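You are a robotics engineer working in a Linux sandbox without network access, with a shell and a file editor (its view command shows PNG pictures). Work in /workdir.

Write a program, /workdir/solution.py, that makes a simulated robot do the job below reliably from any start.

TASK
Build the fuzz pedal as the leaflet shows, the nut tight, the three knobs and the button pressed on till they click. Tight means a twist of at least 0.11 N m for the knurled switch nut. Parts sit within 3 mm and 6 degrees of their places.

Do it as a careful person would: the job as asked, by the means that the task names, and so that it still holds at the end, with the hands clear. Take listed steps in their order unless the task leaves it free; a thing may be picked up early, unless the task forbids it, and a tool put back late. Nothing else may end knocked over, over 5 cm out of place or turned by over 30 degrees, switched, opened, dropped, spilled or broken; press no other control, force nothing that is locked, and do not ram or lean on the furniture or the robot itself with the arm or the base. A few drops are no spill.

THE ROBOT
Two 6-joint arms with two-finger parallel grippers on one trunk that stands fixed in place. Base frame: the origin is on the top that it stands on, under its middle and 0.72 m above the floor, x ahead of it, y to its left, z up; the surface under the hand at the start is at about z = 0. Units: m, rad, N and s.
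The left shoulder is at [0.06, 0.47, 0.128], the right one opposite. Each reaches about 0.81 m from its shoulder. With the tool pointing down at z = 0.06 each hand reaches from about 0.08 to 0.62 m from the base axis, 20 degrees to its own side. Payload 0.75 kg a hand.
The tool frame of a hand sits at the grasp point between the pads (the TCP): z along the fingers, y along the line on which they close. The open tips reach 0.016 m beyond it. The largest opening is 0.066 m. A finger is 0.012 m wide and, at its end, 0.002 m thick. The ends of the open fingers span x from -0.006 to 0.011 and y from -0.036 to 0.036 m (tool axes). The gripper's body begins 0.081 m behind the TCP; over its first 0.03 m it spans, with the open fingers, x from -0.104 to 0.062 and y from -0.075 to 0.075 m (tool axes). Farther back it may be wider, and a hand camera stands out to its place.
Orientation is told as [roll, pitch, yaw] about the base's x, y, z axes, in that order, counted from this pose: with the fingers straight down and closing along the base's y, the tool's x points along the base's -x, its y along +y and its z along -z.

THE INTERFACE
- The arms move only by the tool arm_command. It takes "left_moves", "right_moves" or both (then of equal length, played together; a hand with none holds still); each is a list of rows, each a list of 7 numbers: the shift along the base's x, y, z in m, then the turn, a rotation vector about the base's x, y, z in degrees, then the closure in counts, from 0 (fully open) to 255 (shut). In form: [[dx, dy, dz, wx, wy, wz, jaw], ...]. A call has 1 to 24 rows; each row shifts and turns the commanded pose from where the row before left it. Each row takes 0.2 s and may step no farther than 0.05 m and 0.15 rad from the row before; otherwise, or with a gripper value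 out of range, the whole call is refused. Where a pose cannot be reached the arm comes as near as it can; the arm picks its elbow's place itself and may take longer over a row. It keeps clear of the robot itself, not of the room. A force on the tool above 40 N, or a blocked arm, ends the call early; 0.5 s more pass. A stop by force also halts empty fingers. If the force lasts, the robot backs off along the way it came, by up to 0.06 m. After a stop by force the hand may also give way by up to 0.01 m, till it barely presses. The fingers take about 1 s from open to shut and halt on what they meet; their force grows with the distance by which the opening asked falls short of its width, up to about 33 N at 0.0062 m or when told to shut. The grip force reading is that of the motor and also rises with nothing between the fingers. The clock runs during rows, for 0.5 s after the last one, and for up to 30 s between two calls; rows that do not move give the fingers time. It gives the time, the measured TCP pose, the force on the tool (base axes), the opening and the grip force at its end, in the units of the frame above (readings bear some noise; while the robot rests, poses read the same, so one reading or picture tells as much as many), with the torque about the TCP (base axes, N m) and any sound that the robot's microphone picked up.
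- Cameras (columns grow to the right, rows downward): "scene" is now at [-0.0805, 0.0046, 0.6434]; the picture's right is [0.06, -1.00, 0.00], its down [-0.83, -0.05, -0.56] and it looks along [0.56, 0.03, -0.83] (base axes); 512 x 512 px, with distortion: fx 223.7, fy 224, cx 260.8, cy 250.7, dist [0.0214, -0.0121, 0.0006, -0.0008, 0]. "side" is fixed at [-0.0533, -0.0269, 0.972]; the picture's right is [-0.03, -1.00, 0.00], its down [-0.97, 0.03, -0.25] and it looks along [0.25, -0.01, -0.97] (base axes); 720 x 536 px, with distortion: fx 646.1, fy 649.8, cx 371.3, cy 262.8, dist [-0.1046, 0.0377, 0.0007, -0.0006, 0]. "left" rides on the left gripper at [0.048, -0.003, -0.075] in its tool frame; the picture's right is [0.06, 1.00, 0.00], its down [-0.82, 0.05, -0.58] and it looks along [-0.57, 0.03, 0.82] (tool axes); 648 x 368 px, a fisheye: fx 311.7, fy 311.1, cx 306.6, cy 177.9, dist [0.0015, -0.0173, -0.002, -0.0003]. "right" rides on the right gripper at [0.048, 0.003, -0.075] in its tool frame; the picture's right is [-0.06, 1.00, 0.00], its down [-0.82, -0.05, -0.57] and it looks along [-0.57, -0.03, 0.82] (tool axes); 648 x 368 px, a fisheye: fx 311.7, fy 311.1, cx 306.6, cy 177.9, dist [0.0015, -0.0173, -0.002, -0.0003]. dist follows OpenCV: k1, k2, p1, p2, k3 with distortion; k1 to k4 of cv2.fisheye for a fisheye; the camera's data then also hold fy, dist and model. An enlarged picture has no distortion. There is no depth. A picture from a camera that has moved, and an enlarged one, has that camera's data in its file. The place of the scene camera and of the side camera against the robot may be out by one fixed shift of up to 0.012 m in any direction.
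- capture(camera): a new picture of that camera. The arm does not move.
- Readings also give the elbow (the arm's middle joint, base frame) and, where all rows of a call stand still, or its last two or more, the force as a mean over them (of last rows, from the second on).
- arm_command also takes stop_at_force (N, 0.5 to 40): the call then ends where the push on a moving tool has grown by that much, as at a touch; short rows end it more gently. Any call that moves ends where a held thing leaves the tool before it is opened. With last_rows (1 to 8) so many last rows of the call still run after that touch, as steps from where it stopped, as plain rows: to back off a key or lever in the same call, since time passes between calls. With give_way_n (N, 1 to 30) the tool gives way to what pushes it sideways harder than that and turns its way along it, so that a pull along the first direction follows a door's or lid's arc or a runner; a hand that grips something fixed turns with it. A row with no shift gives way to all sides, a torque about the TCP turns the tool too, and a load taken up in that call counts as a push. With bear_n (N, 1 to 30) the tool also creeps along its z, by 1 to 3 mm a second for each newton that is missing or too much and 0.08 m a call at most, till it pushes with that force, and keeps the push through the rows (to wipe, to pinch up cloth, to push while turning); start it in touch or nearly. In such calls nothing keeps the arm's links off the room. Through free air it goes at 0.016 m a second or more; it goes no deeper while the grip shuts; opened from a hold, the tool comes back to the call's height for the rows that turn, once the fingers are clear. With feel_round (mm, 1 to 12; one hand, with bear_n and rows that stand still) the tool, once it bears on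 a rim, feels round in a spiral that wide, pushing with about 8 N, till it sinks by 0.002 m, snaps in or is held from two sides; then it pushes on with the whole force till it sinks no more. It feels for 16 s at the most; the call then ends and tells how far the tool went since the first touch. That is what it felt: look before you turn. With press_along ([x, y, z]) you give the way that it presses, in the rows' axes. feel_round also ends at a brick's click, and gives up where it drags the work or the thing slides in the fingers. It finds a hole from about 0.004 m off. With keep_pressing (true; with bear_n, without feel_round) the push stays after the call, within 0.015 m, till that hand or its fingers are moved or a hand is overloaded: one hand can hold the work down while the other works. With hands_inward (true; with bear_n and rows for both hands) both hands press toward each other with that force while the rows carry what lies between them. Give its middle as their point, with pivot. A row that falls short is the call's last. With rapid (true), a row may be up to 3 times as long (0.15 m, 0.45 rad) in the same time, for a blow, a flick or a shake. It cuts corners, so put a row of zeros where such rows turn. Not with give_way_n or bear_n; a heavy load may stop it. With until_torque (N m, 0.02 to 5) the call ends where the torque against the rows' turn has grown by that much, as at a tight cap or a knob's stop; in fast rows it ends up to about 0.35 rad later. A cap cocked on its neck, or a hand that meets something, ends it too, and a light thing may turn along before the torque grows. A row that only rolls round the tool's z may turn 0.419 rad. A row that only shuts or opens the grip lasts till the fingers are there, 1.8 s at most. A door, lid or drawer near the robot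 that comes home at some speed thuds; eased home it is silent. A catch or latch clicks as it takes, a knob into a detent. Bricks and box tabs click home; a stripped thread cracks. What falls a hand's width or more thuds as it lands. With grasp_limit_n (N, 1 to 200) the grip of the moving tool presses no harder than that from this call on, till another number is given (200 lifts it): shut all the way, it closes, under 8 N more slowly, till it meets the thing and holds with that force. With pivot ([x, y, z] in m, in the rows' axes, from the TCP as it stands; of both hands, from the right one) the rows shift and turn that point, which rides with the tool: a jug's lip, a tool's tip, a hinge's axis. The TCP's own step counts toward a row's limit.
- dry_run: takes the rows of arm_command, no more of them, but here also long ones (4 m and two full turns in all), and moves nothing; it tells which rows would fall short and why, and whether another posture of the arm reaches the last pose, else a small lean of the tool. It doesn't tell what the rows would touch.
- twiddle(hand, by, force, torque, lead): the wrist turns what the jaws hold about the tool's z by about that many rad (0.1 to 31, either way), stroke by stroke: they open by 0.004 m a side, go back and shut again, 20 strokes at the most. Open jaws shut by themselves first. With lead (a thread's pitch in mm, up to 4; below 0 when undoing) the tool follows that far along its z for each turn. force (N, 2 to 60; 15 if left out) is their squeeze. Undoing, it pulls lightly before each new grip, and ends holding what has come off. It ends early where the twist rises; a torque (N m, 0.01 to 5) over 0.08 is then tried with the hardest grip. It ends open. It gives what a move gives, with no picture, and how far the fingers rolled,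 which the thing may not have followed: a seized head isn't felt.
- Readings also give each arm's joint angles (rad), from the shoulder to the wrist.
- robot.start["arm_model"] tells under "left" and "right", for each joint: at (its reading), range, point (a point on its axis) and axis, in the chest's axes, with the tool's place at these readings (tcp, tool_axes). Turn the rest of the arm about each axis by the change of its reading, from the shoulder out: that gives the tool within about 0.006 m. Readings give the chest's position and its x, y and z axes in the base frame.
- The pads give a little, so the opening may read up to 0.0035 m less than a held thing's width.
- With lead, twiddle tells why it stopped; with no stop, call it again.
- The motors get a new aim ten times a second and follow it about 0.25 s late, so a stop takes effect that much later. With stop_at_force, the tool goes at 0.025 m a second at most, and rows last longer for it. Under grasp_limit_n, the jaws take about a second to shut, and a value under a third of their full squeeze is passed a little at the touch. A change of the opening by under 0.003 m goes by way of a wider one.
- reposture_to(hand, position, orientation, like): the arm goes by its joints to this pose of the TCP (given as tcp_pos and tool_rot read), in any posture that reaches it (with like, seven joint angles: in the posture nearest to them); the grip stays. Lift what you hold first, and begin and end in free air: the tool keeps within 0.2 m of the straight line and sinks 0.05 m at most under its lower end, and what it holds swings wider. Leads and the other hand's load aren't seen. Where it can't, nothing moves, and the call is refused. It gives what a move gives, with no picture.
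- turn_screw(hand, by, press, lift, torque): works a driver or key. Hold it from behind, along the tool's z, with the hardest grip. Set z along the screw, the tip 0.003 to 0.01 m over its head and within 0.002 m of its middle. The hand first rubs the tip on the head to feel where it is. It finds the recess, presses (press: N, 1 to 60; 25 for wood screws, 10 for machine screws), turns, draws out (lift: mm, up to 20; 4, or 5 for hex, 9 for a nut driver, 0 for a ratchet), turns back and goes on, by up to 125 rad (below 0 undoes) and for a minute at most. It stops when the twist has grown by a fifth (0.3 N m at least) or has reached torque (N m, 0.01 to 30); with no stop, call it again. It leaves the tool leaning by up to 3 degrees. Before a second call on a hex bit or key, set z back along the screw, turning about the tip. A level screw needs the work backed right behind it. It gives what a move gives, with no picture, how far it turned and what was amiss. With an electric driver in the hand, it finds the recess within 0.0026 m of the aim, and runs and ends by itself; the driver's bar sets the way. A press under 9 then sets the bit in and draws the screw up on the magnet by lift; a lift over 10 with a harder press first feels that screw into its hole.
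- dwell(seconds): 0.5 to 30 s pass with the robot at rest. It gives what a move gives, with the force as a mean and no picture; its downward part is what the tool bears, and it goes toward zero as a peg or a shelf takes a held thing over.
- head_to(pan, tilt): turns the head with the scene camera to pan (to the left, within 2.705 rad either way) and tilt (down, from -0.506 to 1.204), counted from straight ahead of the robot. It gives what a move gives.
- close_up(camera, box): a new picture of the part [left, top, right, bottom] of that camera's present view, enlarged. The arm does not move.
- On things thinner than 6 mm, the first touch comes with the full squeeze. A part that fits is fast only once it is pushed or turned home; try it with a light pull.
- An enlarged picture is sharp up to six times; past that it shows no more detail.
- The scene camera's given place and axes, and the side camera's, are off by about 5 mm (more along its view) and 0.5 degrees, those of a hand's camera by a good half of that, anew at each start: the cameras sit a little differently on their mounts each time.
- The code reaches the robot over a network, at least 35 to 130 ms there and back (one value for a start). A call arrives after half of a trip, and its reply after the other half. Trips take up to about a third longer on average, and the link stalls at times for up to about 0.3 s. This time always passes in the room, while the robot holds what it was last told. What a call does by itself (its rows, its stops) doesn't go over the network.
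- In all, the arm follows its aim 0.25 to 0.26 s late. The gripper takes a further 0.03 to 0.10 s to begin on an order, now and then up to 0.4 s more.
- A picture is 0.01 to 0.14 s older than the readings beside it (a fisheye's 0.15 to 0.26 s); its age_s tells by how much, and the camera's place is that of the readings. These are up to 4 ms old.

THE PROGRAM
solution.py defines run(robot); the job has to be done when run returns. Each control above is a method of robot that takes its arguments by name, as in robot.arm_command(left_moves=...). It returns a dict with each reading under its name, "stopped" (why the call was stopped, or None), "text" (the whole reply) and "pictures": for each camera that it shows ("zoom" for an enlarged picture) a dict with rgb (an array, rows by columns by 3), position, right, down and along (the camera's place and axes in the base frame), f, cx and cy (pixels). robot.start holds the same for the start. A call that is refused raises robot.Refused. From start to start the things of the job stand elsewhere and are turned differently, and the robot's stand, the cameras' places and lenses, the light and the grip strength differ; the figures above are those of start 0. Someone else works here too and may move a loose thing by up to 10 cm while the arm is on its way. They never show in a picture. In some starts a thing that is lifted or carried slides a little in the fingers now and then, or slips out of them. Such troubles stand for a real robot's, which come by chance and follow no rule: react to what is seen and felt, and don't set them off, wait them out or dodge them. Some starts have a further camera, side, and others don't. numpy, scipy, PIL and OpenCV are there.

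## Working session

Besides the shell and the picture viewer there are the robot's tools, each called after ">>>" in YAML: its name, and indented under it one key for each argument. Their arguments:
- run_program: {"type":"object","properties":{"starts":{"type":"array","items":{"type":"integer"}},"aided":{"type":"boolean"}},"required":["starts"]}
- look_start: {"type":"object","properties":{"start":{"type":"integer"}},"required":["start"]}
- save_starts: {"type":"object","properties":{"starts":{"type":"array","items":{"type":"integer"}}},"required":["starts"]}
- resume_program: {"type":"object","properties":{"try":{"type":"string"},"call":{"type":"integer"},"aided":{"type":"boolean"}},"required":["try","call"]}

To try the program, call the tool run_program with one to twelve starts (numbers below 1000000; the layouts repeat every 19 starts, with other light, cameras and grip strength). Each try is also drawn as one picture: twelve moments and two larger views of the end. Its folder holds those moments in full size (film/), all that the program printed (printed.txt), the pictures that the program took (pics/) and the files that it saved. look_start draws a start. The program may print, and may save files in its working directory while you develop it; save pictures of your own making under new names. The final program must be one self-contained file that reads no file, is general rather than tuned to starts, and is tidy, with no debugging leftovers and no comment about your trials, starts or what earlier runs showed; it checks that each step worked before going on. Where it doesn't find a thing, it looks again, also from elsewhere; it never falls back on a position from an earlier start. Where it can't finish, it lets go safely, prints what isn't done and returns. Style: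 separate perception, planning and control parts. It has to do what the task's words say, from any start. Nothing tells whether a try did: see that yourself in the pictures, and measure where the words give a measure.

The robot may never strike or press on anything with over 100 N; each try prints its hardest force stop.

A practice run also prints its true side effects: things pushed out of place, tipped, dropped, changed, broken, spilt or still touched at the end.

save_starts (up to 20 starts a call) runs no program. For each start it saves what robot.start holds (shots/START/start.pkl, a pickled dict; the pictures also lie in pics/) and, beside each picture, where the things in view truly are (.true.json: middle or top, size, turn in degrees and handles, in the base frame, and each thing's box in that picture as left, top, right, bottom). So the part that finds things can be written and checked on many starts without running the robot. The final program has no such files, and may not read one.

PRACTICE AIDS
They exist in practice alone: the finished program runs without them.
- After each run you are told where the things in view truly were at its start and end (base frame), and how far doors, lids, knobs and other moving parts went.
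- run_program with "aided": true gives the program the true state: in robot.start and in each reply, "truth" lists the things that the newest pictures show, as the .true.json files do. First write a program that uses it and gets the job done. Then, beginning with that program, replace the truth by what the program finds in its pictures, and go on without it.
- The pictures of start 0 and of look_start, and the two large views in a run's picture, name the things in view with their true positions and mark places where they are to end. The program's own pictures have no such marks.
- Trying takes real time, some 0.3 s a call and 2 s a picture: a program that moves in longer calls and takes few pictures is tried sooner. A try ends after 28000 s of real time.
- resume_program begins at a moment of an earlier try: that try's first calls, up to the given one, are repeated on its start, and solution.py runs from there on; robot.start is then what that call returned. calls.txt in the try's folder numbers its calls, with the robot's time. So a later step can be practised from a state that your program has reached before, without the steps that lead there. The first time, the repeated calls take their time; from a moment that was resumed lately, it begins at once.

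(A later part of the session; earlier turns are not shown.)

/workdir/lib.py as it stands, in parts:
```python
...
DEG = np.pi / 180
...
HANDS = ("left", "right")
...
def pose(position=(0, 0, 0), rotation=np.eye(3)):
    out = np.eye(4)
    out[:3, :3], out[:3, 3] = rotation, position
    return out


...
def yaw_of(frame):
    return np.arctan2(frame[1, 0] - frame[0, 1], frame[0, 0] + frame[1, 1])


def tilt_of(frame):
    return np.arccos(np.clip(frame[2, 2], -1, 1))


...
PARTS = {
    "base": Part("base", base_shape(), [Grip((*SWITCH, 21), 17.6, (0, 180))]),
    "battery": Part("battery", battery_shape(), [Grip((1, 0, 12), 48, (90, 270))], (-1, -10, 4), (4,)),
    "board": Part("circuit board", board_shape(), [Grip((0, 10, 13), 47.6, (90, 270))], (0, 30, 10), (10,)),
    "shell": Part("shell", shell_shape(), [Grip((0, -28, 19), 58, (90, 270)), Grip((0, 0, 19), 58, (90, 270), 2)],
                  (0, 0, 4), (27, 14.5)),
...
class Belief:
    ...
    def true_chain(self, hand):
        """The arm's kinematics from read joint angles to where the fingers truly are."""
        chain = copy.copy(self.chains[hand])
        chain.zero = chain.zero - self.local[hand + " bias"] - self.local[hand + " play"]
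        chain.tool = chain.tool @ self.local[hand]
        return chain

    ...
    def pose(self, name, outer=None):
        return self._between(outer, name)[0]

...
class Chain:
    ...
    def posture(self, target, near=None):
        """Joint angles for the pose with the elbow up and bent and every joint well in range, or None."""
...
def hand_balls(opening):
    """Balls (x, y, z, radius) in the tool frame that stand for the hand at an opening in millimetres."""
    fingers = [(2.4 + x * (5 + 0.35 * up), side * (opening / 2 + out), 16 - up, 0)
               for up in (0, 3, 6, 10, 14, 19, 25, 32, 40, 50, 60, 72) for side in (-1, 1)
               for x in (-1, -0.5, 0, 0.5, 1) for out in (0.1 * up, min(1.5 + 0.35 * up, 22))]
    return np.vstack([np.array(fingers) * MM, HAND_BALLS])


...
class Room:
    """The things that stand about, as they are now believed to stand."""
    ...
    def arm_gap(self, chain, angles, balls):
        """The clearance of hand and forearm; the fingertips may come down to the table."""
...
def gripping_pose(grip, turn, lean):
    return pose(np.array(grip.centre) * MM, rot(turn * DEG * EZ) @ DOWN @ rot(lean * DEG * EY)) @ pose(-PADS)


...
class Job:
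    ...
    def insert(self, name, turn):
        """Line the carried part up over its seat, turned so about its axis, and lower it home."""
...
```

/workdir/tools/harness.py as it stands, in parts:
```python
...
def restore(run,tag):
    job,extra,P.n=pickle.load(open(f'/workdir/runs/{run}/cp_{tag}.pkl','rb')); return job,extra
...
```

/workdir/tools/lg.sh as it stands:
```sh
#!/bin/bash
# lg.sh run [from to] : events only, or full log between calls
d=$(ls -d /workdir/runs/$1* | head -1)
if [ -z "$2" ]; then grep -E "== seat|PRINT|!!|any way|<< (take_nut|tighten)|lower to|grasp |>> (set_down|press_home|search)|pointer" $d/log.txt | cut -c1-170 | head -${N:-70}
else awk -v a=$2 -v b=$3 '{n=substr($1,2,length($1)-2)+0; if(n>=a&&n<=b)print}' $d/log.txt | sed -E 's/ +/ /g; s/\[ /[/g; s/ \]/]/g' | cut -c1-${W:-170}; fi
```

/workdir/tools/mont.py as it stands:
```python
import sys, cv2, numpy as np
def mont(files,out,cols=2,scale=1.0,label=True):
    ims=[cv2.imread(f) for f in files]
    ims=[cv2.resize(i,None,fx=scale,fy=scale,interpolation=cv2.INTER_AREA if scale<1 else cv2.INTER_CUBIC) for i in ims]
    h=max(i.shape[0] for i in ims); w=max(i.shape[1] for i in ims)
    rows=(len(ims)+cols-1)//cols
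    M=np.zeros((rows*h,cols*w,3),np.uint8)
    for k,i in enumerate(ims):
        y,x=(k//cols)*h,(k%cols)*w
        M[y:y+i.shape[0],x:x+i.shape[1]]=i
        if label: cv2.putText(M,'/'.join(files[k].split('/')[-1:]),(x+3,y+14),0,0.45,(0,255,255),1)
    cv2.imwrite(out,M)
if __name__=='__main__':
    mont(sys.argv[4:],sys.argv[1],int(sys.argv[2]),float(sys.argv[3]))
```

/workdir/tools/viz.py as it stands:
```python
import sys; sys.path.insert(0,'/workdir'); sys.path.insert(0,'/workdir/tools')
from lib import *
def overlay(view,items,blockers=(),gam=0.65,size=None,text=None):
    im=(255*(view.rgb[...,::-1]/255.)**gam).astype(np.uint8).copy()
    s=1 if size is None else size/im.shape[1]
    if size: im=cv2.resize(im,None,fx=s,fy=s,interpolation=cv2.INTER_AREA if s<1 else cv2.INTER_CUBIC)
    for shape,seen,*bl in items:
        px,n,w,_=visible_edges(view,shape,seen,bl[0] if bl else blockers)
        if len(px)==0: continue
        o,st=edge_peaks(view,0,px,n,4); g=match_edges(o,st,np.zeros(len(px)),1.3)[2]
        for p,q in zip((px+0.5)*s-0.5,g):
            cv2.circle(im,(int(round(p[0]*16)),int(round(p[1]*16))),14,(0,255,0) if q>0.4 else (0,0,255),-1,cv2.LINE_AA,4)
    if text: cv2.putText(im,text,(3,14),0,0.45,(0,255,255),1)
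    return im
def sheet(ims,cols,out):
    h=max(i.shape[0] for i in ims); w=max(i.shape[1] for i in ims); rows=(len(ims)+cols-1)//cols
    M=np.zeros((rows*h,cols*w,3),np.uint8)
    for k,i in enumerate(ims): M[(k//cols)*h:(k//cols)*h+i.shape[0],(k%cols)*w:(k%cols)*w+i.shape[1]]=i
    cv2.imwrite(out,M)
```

```bash
cd /workdir; N=60 tools/lg.sh 028_start7 | grep -v "no way to take" | head -48; echo; N=30 tools/lg.sh 028_start4 | head -14; grep -m2 "survey" runs/028_start4/log.txt | cut -c1-260
```

```text
[24]    grasp battery ('left', 'cost 1.5 open 62 z in part', array([ 0.,  0., -1.]), 'cam side', array([0.8, 0.6])) 0.1s
[29]    grasp battery ('left', 'cost 1.3 open 62 z in part', array([ 0.,  0., -1.]), 'cam side', array([0.7, 0.7])) 0.1s
[44]    lower to [-0.1 -0.1  7.4 -0.1  0.2 -0.1]
[50]    lower to [-1.1 -0.4 -1.1 -0.2  0.2 -0.1]
[56] == seat battery clicked False [ 0.  -0.6 -1.3  0.3  0.1 -0.2] true [0.  0.  1.5 0.  0.  0. ] tilt 0 True
[56]    grasp board ('left', 'cost 1.6 open 62 z in part', array([ 0.,  0., -1.]), 'cam side', array([0.7, 0.7])) 0.1s
[59]    grasp board ('left', 'cost 1.5 open 62 z in part', array([ 0.,  0., -1.]), 'cam side', array([0.7, 0.7])) 0.1s
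[68] !! trouble Trouble('the left hand was stopped in row 7 (left hand): the held thing left the tool; the commanded pose is now the measured one')
[68] PRINT the left hand was stopped in row 7 (left hand): the held thing left the tool; the commanded pose is now the measured one; trying again
[69] PRINT the circuit board has left the fingers
[80]    grasp board ('left', 'cost 2.1 open 62 z in part', array([ 0.  ,  0.17, -0.98]), 'cam side', array([-0.9, -0.5])) 0.1s
[82]    grasp board ('left', 'cost 2.1 open 62 z in part', array([ 0.  ,  0.17, -0.98]), 'cam side', array([-0.9, -0.5])) 0.1s
[97]    lower to [-0.6  1.4 15.3 -0.   0.1 -0.2]
[105]    lower to [-0.6  0.4  0.5  0.3  0.1  0.1]
[111] == seat board clicked False [-0.   0.  -0.2 -0.4 -0.3 -0.2] true [0. 0. 1. 0. 0. 0.] tilt 0 True
[111]    grasp shell ('left', 'cost 0.3 open 66 z in part', array([ 0.,  0., -1.]), 'cam side', array([-0.7,  0.7])) 0.0s
[113]    grasp shell ('left', 'cost 0.3 open 66 z in part', array([ 0.,  0., -1.]), 'cam side', array([-0.7,  0.7])) 0.0s
[131]    lower to [-1.  -0.4 30.9  0.   0.2  0. ]
[136]    lower to [-0.7  0.3 18.9  0.   0.2  0.1]
[145]    lower to [-0.1 -0.7 -0.5 -0.2  0.1  0.1]
[152] == seat shell clicked False [ 0.5 -1.3 -1.3 -0.4 -0.1  0.1] true [ 1.  -1.   0.5  0.   0.   0. ] tilt 0 True
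[152]    grasp washer ('right', 'cost 2.5 open 35 z in part', array([ 0.12, -0.12, -0.98]), 'cam side', array([-0.7,  0.7])) 2.6s
[156]    grasp washer ('right', 'cost 2.6 open 35 z in part', array([ 0.04,  0.17, -0.98]), 'cam side', array([-0.3, -1. ])) 2.8s
[174]    lower to [ 1.   0.5 29.2  0.2 -0.1 -0.4]
[185]    lower to [ 0.7  0.6 14.   0.1 -0.1  0.1]
[191] == seat washer clicked False [ -0.6   0.5  -0.2  -0.2  -0.9 -89.7] true [   0.    1.    1.    0.    0. -174.] tilt 0 True
[191]    grasp nut ('left', 'cost 2.2 open 35 z in part', array([ 0.09, -0.15, -0.98]), 'cam side', array([-0.5,  0.8])) 1.9s
[194]    grasp nut ('left', 'cost 3.7 open 35 z in part', array([ 0.09, -0.15, -0.98]), 'cam side', array([-0.5,  0.9])) 2.6s
[209]    lower to [-0.2 -0.1 25.3  0.2  0.2  0.2]
[217]    lower to [ 0.4  0.1  9.3 -0.1 -0.1  0.4]
[223] == seat nut clicked False [   0.1    0.     5.5    0.2   -0.2 -104.6] true [  0.    0.    6.5   0.    0.  129. ] tilt 0 False
[237] << take_nut 6.65
[247] << take_nut 6.58
[255] << take_nut 5.9
[265] << take_nut 5.02
[273] << take_nut 4.0
[284] << take_nut 3.07
[293] << take_nut 2.36
[302] << take_nut 1.3
[310] << take_nut 0.68
[317] !! trouble Trouble('the pedal is not where it was seen')
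[317] PRINT the pedal is not where it was seen; trying again
[339] << take_nut 0.02
[365] << tighten False
[369] !! trouble Trouble('the pedal is not where it was seen')
[369] PRINT the pedal is not where it was seen; trying again
[386] !! trouble Trouble('the pedal is not where it was seen')
[386] PRINT the pedal is not where it was seen; trying again

[17]    grasp base ('left', 'cost 0.2 open 32 z in part', array([ 0.,  0., -1.]), 'cam side', array([-0.3,  0.9])) 0.0s
[20]    grasp base ('left', 'cost 0.2 open 32 z in part', array([ 0.,  0., -1.]), 'cam side', array([-0.4,  0.9])) 0.0s
[31] >> set_down base
[38]    lower to [ 0.6  0.5  2.   0.2 -0.2 -0.2]
[48]    grasp battery ('left', 'cost 4.8 open 62 z in part', array([ 0.,  0., -1.]), 'cam side', array([-0.3,  1. ])) 0.2s
[51]    any way battery 0.51 tilt 103 1.0s
[51]    grasp battery None 0.0s
[51] !! trouble Trouble('there is no way to take the battery')
[51] PRINT there is no way to take the battery; trying again
[63]    grasp battery ('left', 'cost 1.5 open 62 z in part', array([ 0.,  0., -1.]), 'cam side', array([-0.1,  1. ])) 0.1s
[65]    grasp battery ('left', 'cost 1.5 open 62 z in part', array([ 0.,  0., -1.]), 'cam side', array([-0.,  1.])) 0.1s
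[79]    lower to [-0.6 -0.6  8.9  0.2  0.2 -0. ]
[85]    lower to [ 0.2  0.5 -1.1  0.2 -0.2  0.2]
[91] == seat battery clicked False [-0.3  0.6 -0.7  0.2  0.2  0.1] true [0.3 1.9 1.5 0.  0.  0. ] tilt 0 True
[17]    survey base [13 -6  0] battery [15 -4 -6] board [19 -1 -8] shell [15 -6  0] washer [13 -7  0] nut [-171  161   -8] red [ 17 -11   0] cream [ 16 -11   0] blue [13 -7  0] button [ 13 -10  -1] 4.5s
[63]    survey base [17  3  0] battery [16  5 -1] board [27 10 -8] shell [20  1  0] washer [16  1  0] nut [-169  203   -8] red [20 -4  0] cream [19 -4  0] blue [15  2  0] button [14 -2 -1] 5.5s
```

View /workdir/runs/028_start7/film.png

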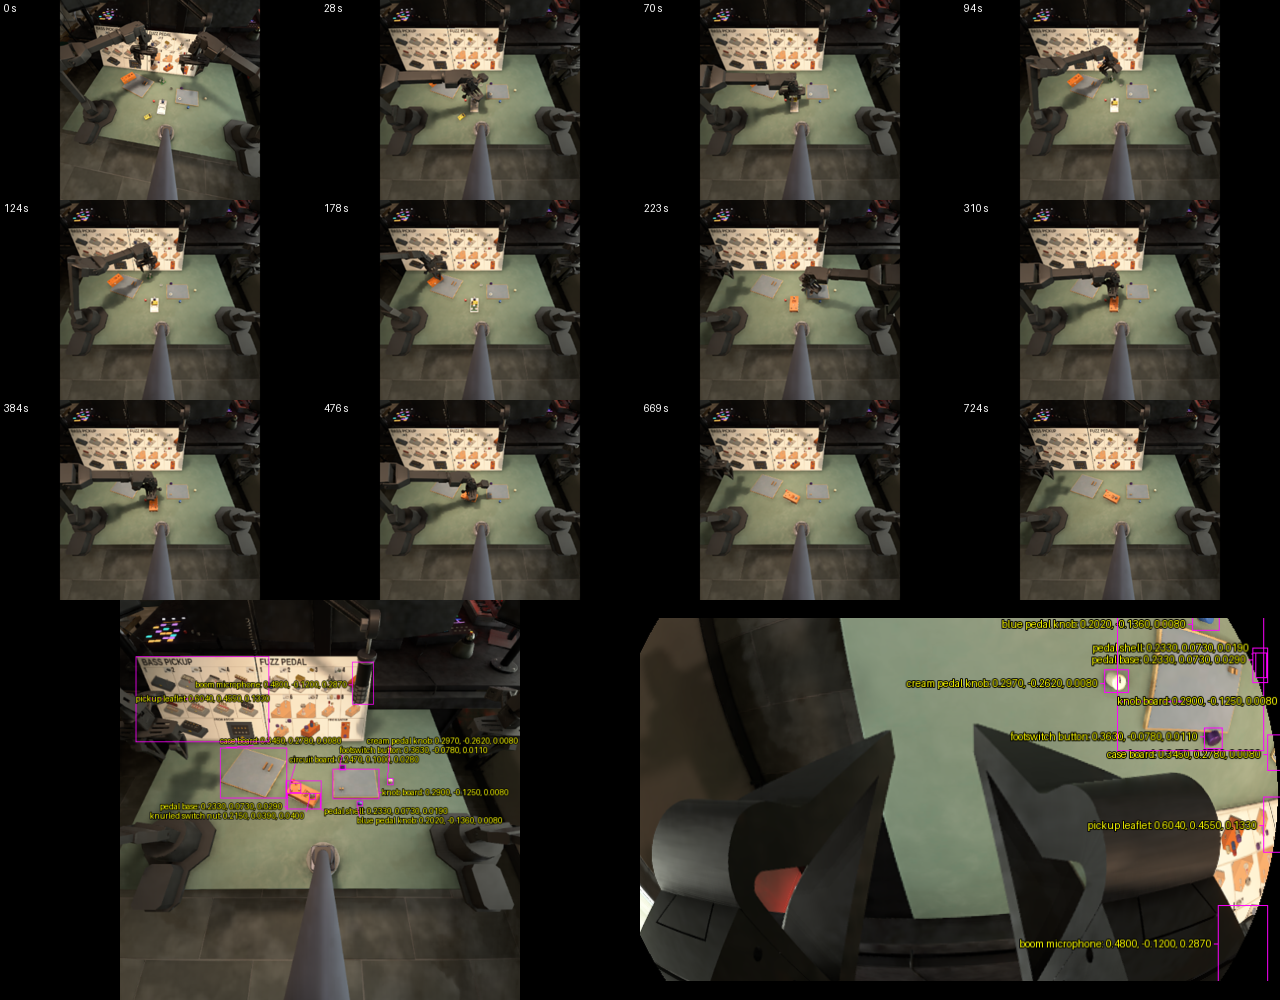

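```bash
cd /workdir; W=135 tools/lg.sh 028_start7 309 421 | grep -v "fit \|>>\|survey" | sed -E "s/\{'bear_n': 14, 'keep_pressing': True\}/B14/; s/\[-?0\.0? -?0\.0? -?0\.0?\]//" | cut -c1-125 | head -90
```

```text
[310] t=423 l 3 [1.6 2.9 -2.] p [222.8 61.4 56.6] F [1.5, -2.9, 0.7] Tz 0.07 w 30.3 0.0 
[310] << take_nut 0.68
[311] t=424 l 1  {'grasp_limit_n': 15} p [222.8 62.5 55.8] F [3.2, -6.4, 1.9] Tz 0.01 w 19.6 12.5 
[312] t=426 l 7 [-0.1 -0.2 0.] p [223. 61.9 53.9] F [3.7, -11.4, 2.0] Tz 0.12 w 19.6 13.8 
[313] t=428 l 1  {'grasp_limit_n': 200} p [223.2 62. 54.] F [0.5, -0.7, -0.4] Tz 0.0 w 29.7 0.0 
[314] t=430 l 8 [0.1 0.2 -0.] p [223.5 62.6 56.1] F [1.2, -5.6, 2.3] Tz -0.11 w 29.7 0.1 
[317] !! trouble Trouble('the pedal is not where it was seen')
[317] PRINT the pedal is not where it was seen; trying again
[318] t=432 l 1  {'grasp_limit_n': 200} p [223.4 62.7 56.] F [1.5, -4.1, 1.6] Tz -0.08 w 29.7 0.0 
[319] t=433 l 1  p [223.4 62.7 56.] F [-0.1, 0.0, -0.3] Tz 0.01 w 37.7 0.1 
[320] t=435 l 9 [1.7 -2.2 57.6] p [223.8 62.9 103.1] F [1.0, -2.9, -7.4] Tz -0.01 w 37.7 0.0 
[321] t=439 l 17 [45.3 379.6 89.2] p [271.7 438.2 203.] F [2.0, 0.0, -5.4] Tz -0.02 w 37.7 0.0 
[329] == step nut t=439
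[330] t=446 l 15 [-38.6 -373.4 -114.5] p [229.8 68.4 88.6] F [-4.2, 11.8, -1.6] Tz -0.03 w 29.8 0.2 
[331] t=448 l 8 [0. 0.2 -0.] p [231.3 66.6 88.8] F [1.3, -0.6, 2.0] Tz -0.04 w 29.8 0.2 
[334] t=450 l 6 [-8.7 -0.1 -21.] p [223.8 65.8 67.8] F [2.9, -6.1, 2.7] Tz 0.04 w 29.8 0.1 
[335] t=452 l 5 [-0.7 0.7 -15.6] p [223.4 65.8 56.6] F [1.0, -0.9, 5.2] Tz 0.01 w 29.8 0.0 
[339] t=454 l 3 [-0.1 -1.4 5.1] p [223.1 65.8 55.9] F [2.7, -4.9, 0.5] Tz 0.01 w 29.8 0.0 
[339] << take_nut 0.02
[340] t=455 l 1  p [222.8 65.7 55.9] F [1.2, -2.3, 0.7] Tz -0.02 w 19.8 33.1 
[341] t=457 l 8  B14 p [222.9 64.5 53.5] F [-1.2, -0.1, 16.2] Tz -0.03 w 19.8 33.0 
[341] push 11.6
[342] t=458 l 5  B14 p [222.6 62.5 53.5] F [-0.8, 1.5, 16.0] Tz 0.09 w 19.2 33.0 
[342] push 11.1
[343] t=460 l 5  B14 p [222.3 62.1 53.5] F [-1.1, 0.8, 18.3] Tz 0.23 w 19.2 33.0 
[343] push 13.6
[344] t=462 l 5  B14 p [221.6 61.6 53.6] F [-1.7, 3.7, 16.0] Tz 0.2 w 19.0 33.1 
[344] push 11.8
[345] t=463 l 5  B14 p [221.1 61.4 53.5] F [-0.4, -1.2, 16.6] Tz 0.38 w 19.1 33.5 
[345] push 12.8
[346] t=465 l 5  B14 p [219.6 61.5 53.6] F [-2.5, 3.5, 15.2] Tz 0.38 w 18.9 32.9 
[346] push 10.8
[347] t=466 l 5  B14 p [219.3 62.1 53.5] F [-6.1, 7.5, 15.0] Tz 0.46 w 18.9 33.0 
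[347] push 10.1
[348] t=468 l 5  B14 p [218.3 63.3 53.4] F [-5.3, 6.3, 17.3] Tz 0.39 w 18.0 33.2 
[348] push 12.6
[349] t=469 l 5  B14 p [218. 63.6 53.4] F [-4.0, 0.9, 19.2] Tz 0.38 w 17.7 32.9 
[349] push 13.8
[350] t=471 l 5  B14 p [219.3 64.2 53.1] F [-6.6, 10.2, 18.5] Tz 0.42 w 17.3 32.8 
[350] push 12.6
[351] t=472 l 5  B14 p [221. 64.5 53.5] F [-3.5, 7.5, 16.1] Tz 0.4 w 17.3 33.5 
[351] push 10.1
[352] t=474 l 5  B14 p [222.9 64.1 53.1] F [-3.3, 3.6, 16.5] Tz 0.38 w 17.4 33.1 
[352] push 11.1
[353] t=476 l 5  B14 p [225.1 63.1 53.] F [-0.9, 3.4, 13.8] Tz 0.4 w 17.4 32.8 
[353] push 8.8
[354] t=477 l 5  B14 p [227. 61.5 52.9] F [0.0, 2.3, 16.4] Tz 0.41 w 17.3 33.1 
[354] push 11.7
[355] t=479 l 5  B14 p [229.7 62.8 53.1] F [1.3, 1.1, 16.2] Tz 0.24 w 14.8 33.2 
[355] push 12.5
[356] t=481 l 5  B14 p [234.2 65.3 51.3] F [0.7, -0.3, -0.6] Tz 0.03 w 0.2 25.5 stopped i
[357] t=482 l 5  B14 p [236.1 64.4 50.8] F [-5.4, 12.9, 15.7] Tz -0.01 w 0.2 25.5 
[357] push 9.7
[358] t=484 l 5  B14 p [237.8 63.3 50.8] F [-0.9, 5.4, 17.2] Tz -0.02 w 0.2 25.4 
[358] push 12.1
[359] t=486 l 5  B14 p [239. 62.2 51.2] F [-2.1, 7.2, 17.8] Tz -0.01 w 0.2 25.6 
[359] push 12.3
[360] t=487 l 5  B14 p [240.7 60.7 50.7] F [0.9, 0.7, 14.6] Tz 0.1 w 0.2 26.1 
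[360] push 10.4
[361] t=489 l 5  B14 p [243.1 58.7 50.7] F [1.8, -0.6, 16.0] Tz 0.11 w 0.2 25.6 
[361] push 11.9
[362] t=490 l 5  B14 p [243.7 58.1 50.6] F [1.3, 0.7, 16.1] Tz 0.09 w 0.2 25.8 
[362] push 13.1
[363] t=491 l 3  {'bear_n': 2} p [241.6 60.3 50.8] F [1.5, 0.0, 6.6] Tz 0.01 w 0.2 25.6 
[363] push 4.2
[364] t=493 l 1  p [247.5 63.8 51.5] F [2.3, 1.0, 2.3] Tz -0.11 w 29.3 0.1 
[365] t=494 l 3 [6.7 1.6 11.1] p [244.4 66.4 51.9] F [2.1, -3.4, 2.4] Tz 0.02 w 30.1 0.2 
[365] << tighten False
[366] t=498 l 15 [0.1 0. 0.] p [240.6 66.2 53.7] F [-3.5, 7.3, 0.6] Tz -0.05 w 30.0 0.1 
[369] !! trouble Trouble('the pedal is not where it was seen')
[369] PRINT the pedal is not where it was seen; trying again
[370] t=499 l 1  {'grasp_limit_n': 200} p [240.8 66. 53.7] F [-0.1, 1.4, 1.4] Tz 0.04 w 30.0 0.1 
[371] t=500 l 1  p [240.8 65.9 53.6] F [-0.8, 0.5, 1.5] Tz 0.05 w 37.8 0.0 
[372] t=502 l 9 [-1.3 0.3 54.1] p [240.7 69. 96.7] F [1.1, -0.9, -6.9] Tz -0.05 w 37.8 0.0 
[373] t=507 l 17 [25.5 376. 97.2] p [264.5 440.8 207.1] F [0.0, -0.7, -6.6] Tz 0.04 w 37.8 0.0 
[381] == step nut t=507
[382] t=514 l 19 [-51.8 -416.6 -139.1] p [212.7 27. 65.3] F [-4.3, 15.1, -1.7] Tz 0.03 w 29.8 0.1 
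[383] t=516 l 10 [0.1 0.2 0.] p [214.1 26.6 64.9] F [-4.1, 12.5, -0.6] Tz -0.04 w 29.8 0.0 
[386] !! trouble Trouble('the pedal is not where it was seen')
[386] PRINT the pedal is not where it was seen; trying again
[387] t=518 l 1  {'grasp_limit_n': 200} p [214.1 26.4 64.9] F [-4.2, 11.9, -1.4] Tz -0.07 w 29.8 0.0 
[388] t=520 l 1  p [214.1 26.3 65.] F [-1.1, 6.3, -1.4] Tz 0.02 w 38.0 0.0 
[389] t=522 l 9 [-0.7 -0.3 53.4] p [214.5 25.8 104.3] F [1.0, -1.9, -6.1] Tz -0.01 w 38.0 0.1 
[390] t=526 l 16 [51.2 417. 89.1] p [264.7 442.6 208.4] F [2.9, -1.7, -4.6] Tz 0.06 w 38.0 0.0 
[398] == step nut t=526
[399] t=534 l 20 [-58.1 -416.8 -139.7] p [207.7 27.8 68.2] F [-2.8, 10.7, -0.1] Tz 0.06 w 29.8 0.0 
[400] t=536 l 10 [0.1 0.2 0.] p [206.3 26.5 68.5] F [-4.5, 15.0, -0.8] Tz -0.11 w 29.8 0.1 
[403] t=538 l 6 [8.4 19.1 3.] p [214. 43.8 63.] F [5.3, -15.9, -2.8] Tz -0.03 w 29.8 0.0 
[404] t=540 l 3 [2.5 -1.9 2.5] p [216.6 44.6 67.4] F [-1.7, 5.6, -3.5] Tz -0.01 w 29.8 0.0 
[405] t=541 l 5 [-2.8 1. -17.6] p [216.5 42.6 59.9] F [-1.0, 0.5, 5.0] Tz -0.08 w 29.8 0.0 
```

```bash
cd /workdir; cat > tools/off.py <<'E'
"""Offline access to checkpoints."""
import sys,os,tempfile; sys.path.insert(0,'/workdir/tools'); os.chdir(tempfile.mkdtemp())
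from harness import *
import glob
def cp(run,n):
    run=os.path.basename(glob.glob(f'/workdir/runs/{run}*')[0]); return restore(run,n)[0]
E
ls runs/028_start4/cp*; cat > /tmp/a.py <<'E'
import sys; sys.path.insert(0,'/workdir/tools')
from off import *
j=cp('028_start4',91); B=j.belief
for n in B.shapes: print(n,(B.pose(n)[:3,3]*1000).round(),round(yaw_of(B.pose(n))/DEG),round(tilt_of(B.pose(n))/DEG))
room=Room(B,['board'])
for h in HANDS:
  for t in (90,270):
    T=B.pose('board')@gripping_pose(PARTS['board'].grips[0],t,0); c=B.true_chain(h); q=c.posture(T)
    print(h,t,q if q is None else (q.round(2),room.arm_gap(c,q,hand_balls(62))))
E
python3 /tmp/a.py; python3 tools/mont.py v/a.png 2 0.7 runs/028_start4/ov/051w.jpg runs/028_start4/ov/063map.jpg
```

```text
runs/028_start4/cp_104.pkl
runs/028_start4/cp_115.pkl
runs/028_start4/cp_126.pkl
runs/028_start4/cp_137.pkl
runs/028_start4/cp_148.pkl
runs/028_start4/cp_159.pkl
runs/028_start4/cp_17.pkl
runs/028_start4/cp_170.pkl
runs/028_start4/cp_181.pkl
runs/028_start4/cp_192.pkl
runs/028_start4/cp_203.pkl
runs/028_start4/cp_214.pkl
runs/028_start4/cp_225.pkl
runs/028_start4/cp_236.pkl
runs/028_start4/cp_247.pkl
runs/028_start4/cp_258.pkl
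runs/028_start4/cp_30.pkl
runs/028_start4/cp_42.pkl
runs/028_start4/cp_48.pkl
runs/028_start4/cp_63.pkl
runs/028_start4/cp_73.pkl
runs/028_start4/cp_91.pkl
left [201.  21.  72.] 46 179
right [ 271. -441.  208.] 48 180
post [0. 0. 0.] 0 0
post's foot [0. 0. 0.] 0 0
left foot [ 60. 470.   0.] 0 0
right foot [  60. -470.    0.] 0 0
tray 0 [334. 236.  -0.] 88 0
tray 1 [ 298. -176.   -0.] 90 0
leaflets [523.  27.  -0.] 0 0
microphone [ 490. -170.   -0.] 0 0
shell [434.  18.  -0.] -149 1
base [211.  15.   0.] -123 0
board [397. 341.  -0.] -141 2
battery [204.  21.   3.] -123 0
button [ 238. -310.   -0.] 0 2
red [ 492. -287.   -0.] 0 4
blue [215. -57.  -0.] 0 1
washer [ 268. -120.   16.] 0 1
cream [ 429. -240.   -0.] 0 3
nut [53. 19.  0.] 0 0
switch [211.  15.   0.] -123 0
left 90 (array([ 0.38,  0.23,  1.98,  0.02,  0.9 , -0.45]), np.float64(-0.0014820587008357814))
left 270 (array([0.37, 0.22, 2.  , 0.02, 0.9 , 2.68]), np.float64(-0.0014819835491729303))
right 90 None
right 270 None
```

View /workdir/v/a.png

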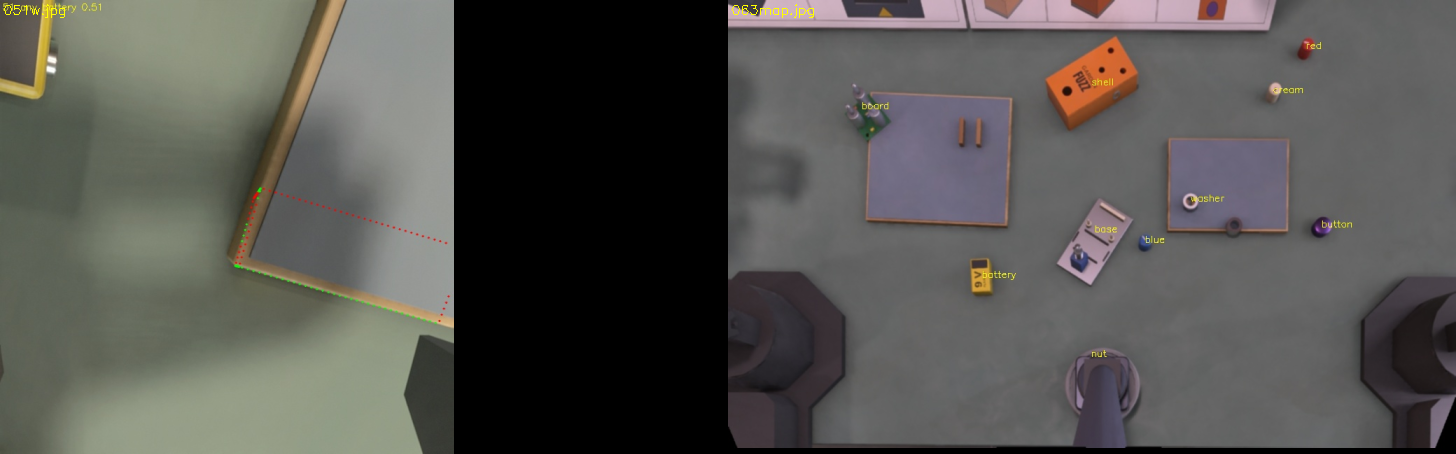

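```bash
cd /workdir; W=200 tools/lg.sh 028_start7 366 422 | grep "fit \|survey\|<<" | cut -c1-150 | head -30; python3 - <<'E'
import sys; sys.path.insert(0,'/workdir/tools')
from off import *
for n in (329,381,398):
    j=cp('028_start7',n); B=j.belief
    print(n,[(k,(B.pose(k)[:3,3]*1000).round(),round(yaw_of(B.pose(k))/DEG),round(tilt_of(B.pose(k))/DEG)) for k in ('base','shell','nut')])
E
```

```text
[367] fit shell 0.15 24 chi 64 f592 innov [11. 5.8 2.2 0.1 -2.4 -3.8] sd [1.8 1.9 1. 0.3 0.3 1.1] 0.1s
[368] fit shell 0.35 58 chi 18 f456 innov [13.6 -15.6 0.4 0.3 -0.8 -12.6] sd [6.2 6.2 1. 0.3 0.3 6.] 0.4s
[369] fit switch 0.00 0 chi 0 f1723 innov [-4.8 9.1 -1.6 0.6 1.5 -0.2] sd [2. 1.9 1. 0.3 0.3 1.6] 0.0s
[381] survey base [4 0 1] battery [4 1 -3] board [2 1 3] shell [4 1 -1] washer [5 -1 -5] nut [5 -1 -6] red [-81 3 0] cream [3 0 0] blue [3 1 0] button
[384] fit shell 0.92 105 chi 41 f596 innov [-1.6 -0.8 -0.3 -7. -1.5 -4.7] sd [5. 4.3 4.2 1.1 1.1 4.3] 0.2s
[385] fit shell 0.92 104 chi 40 f530 innov [-1.6 -1. -0.3 -7. -1.5 -4.7] sd [7.7 7.3 4.2 1.1 1.1 7.3] 0.4s
[386] fit switch 0.62 35 chi 15 f1677 innov [-3.7 -0.5 2. -4.6 -0.7 -1.8] sd [4.9 4.3 4.2 1.1 1.1 4.2] 0.1s
[398] survey base [4 0 1] battery [4 2 -3] board [2 1 3] shell [4 1 -1] washer [5 -1 -5] nut [5 -1 -6] red [-81 4 0] cream [4 0 0] blue [3 1 0] button
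[401] fit shell 0.90 109 chi 39 f605 innov [-2.7 -1.7 0.1 -6.8 -1.1 -5.8] sd [4.9 4.3 4.2 1.1 1.1 4.3] 0.3s
[402] fit switch 0.75 34 chi 4 f1778 innov [0.2 -1.3 0.6 0.1 0. 0.1] sd [0.9 0.7 0.5 0.2 0.3 1.2] 0.0s
[406] fit shell 0.92 120 chi 3 f629 innov [-0. -1.4 -1. -0.8 0. -0.] sd [2. 1.9 1.2 0.4 0.4 1.1] 0.1s
[407] fit switch 0.72 29 chi 1 f1764 innov [0.2 -0.3 -0.4 -0.4 -0.3 0.] sd [0.9 0.5 0.4 0.2 0.2 1.2] 0.1s
[408] fit nut 0.80 108 chi 0 f1745 innov [-0.1 -0.3 -0.4 0. 0. -0.] sd [0.6 0.6 1.2 1.5 1.5 10.2] 0.2s
[410] << take_nut -0.65
[420] << tighten True
329 [('base', array([231., 104.,   1.]), -7, 0), ('shell', array([232., 103.,   4.]), -6, 0), ('nut', array([227.,  65.,  36.]), -111, 1)]
381 [('base', array([240.,  80.,   1.]), -16, 7), ('shell', array([240.,  79.,   4.]), -16, 7), ('nut', array([229.,  38.,  30.]), -120, 7)]
398 [('base', array([238.,  80.,   1.]), -18, 7), ('shell', array([238.,  79.,   4.]), -17, 7), ('nut', array([225.,  39.,  31.]), -122, 7)]
```

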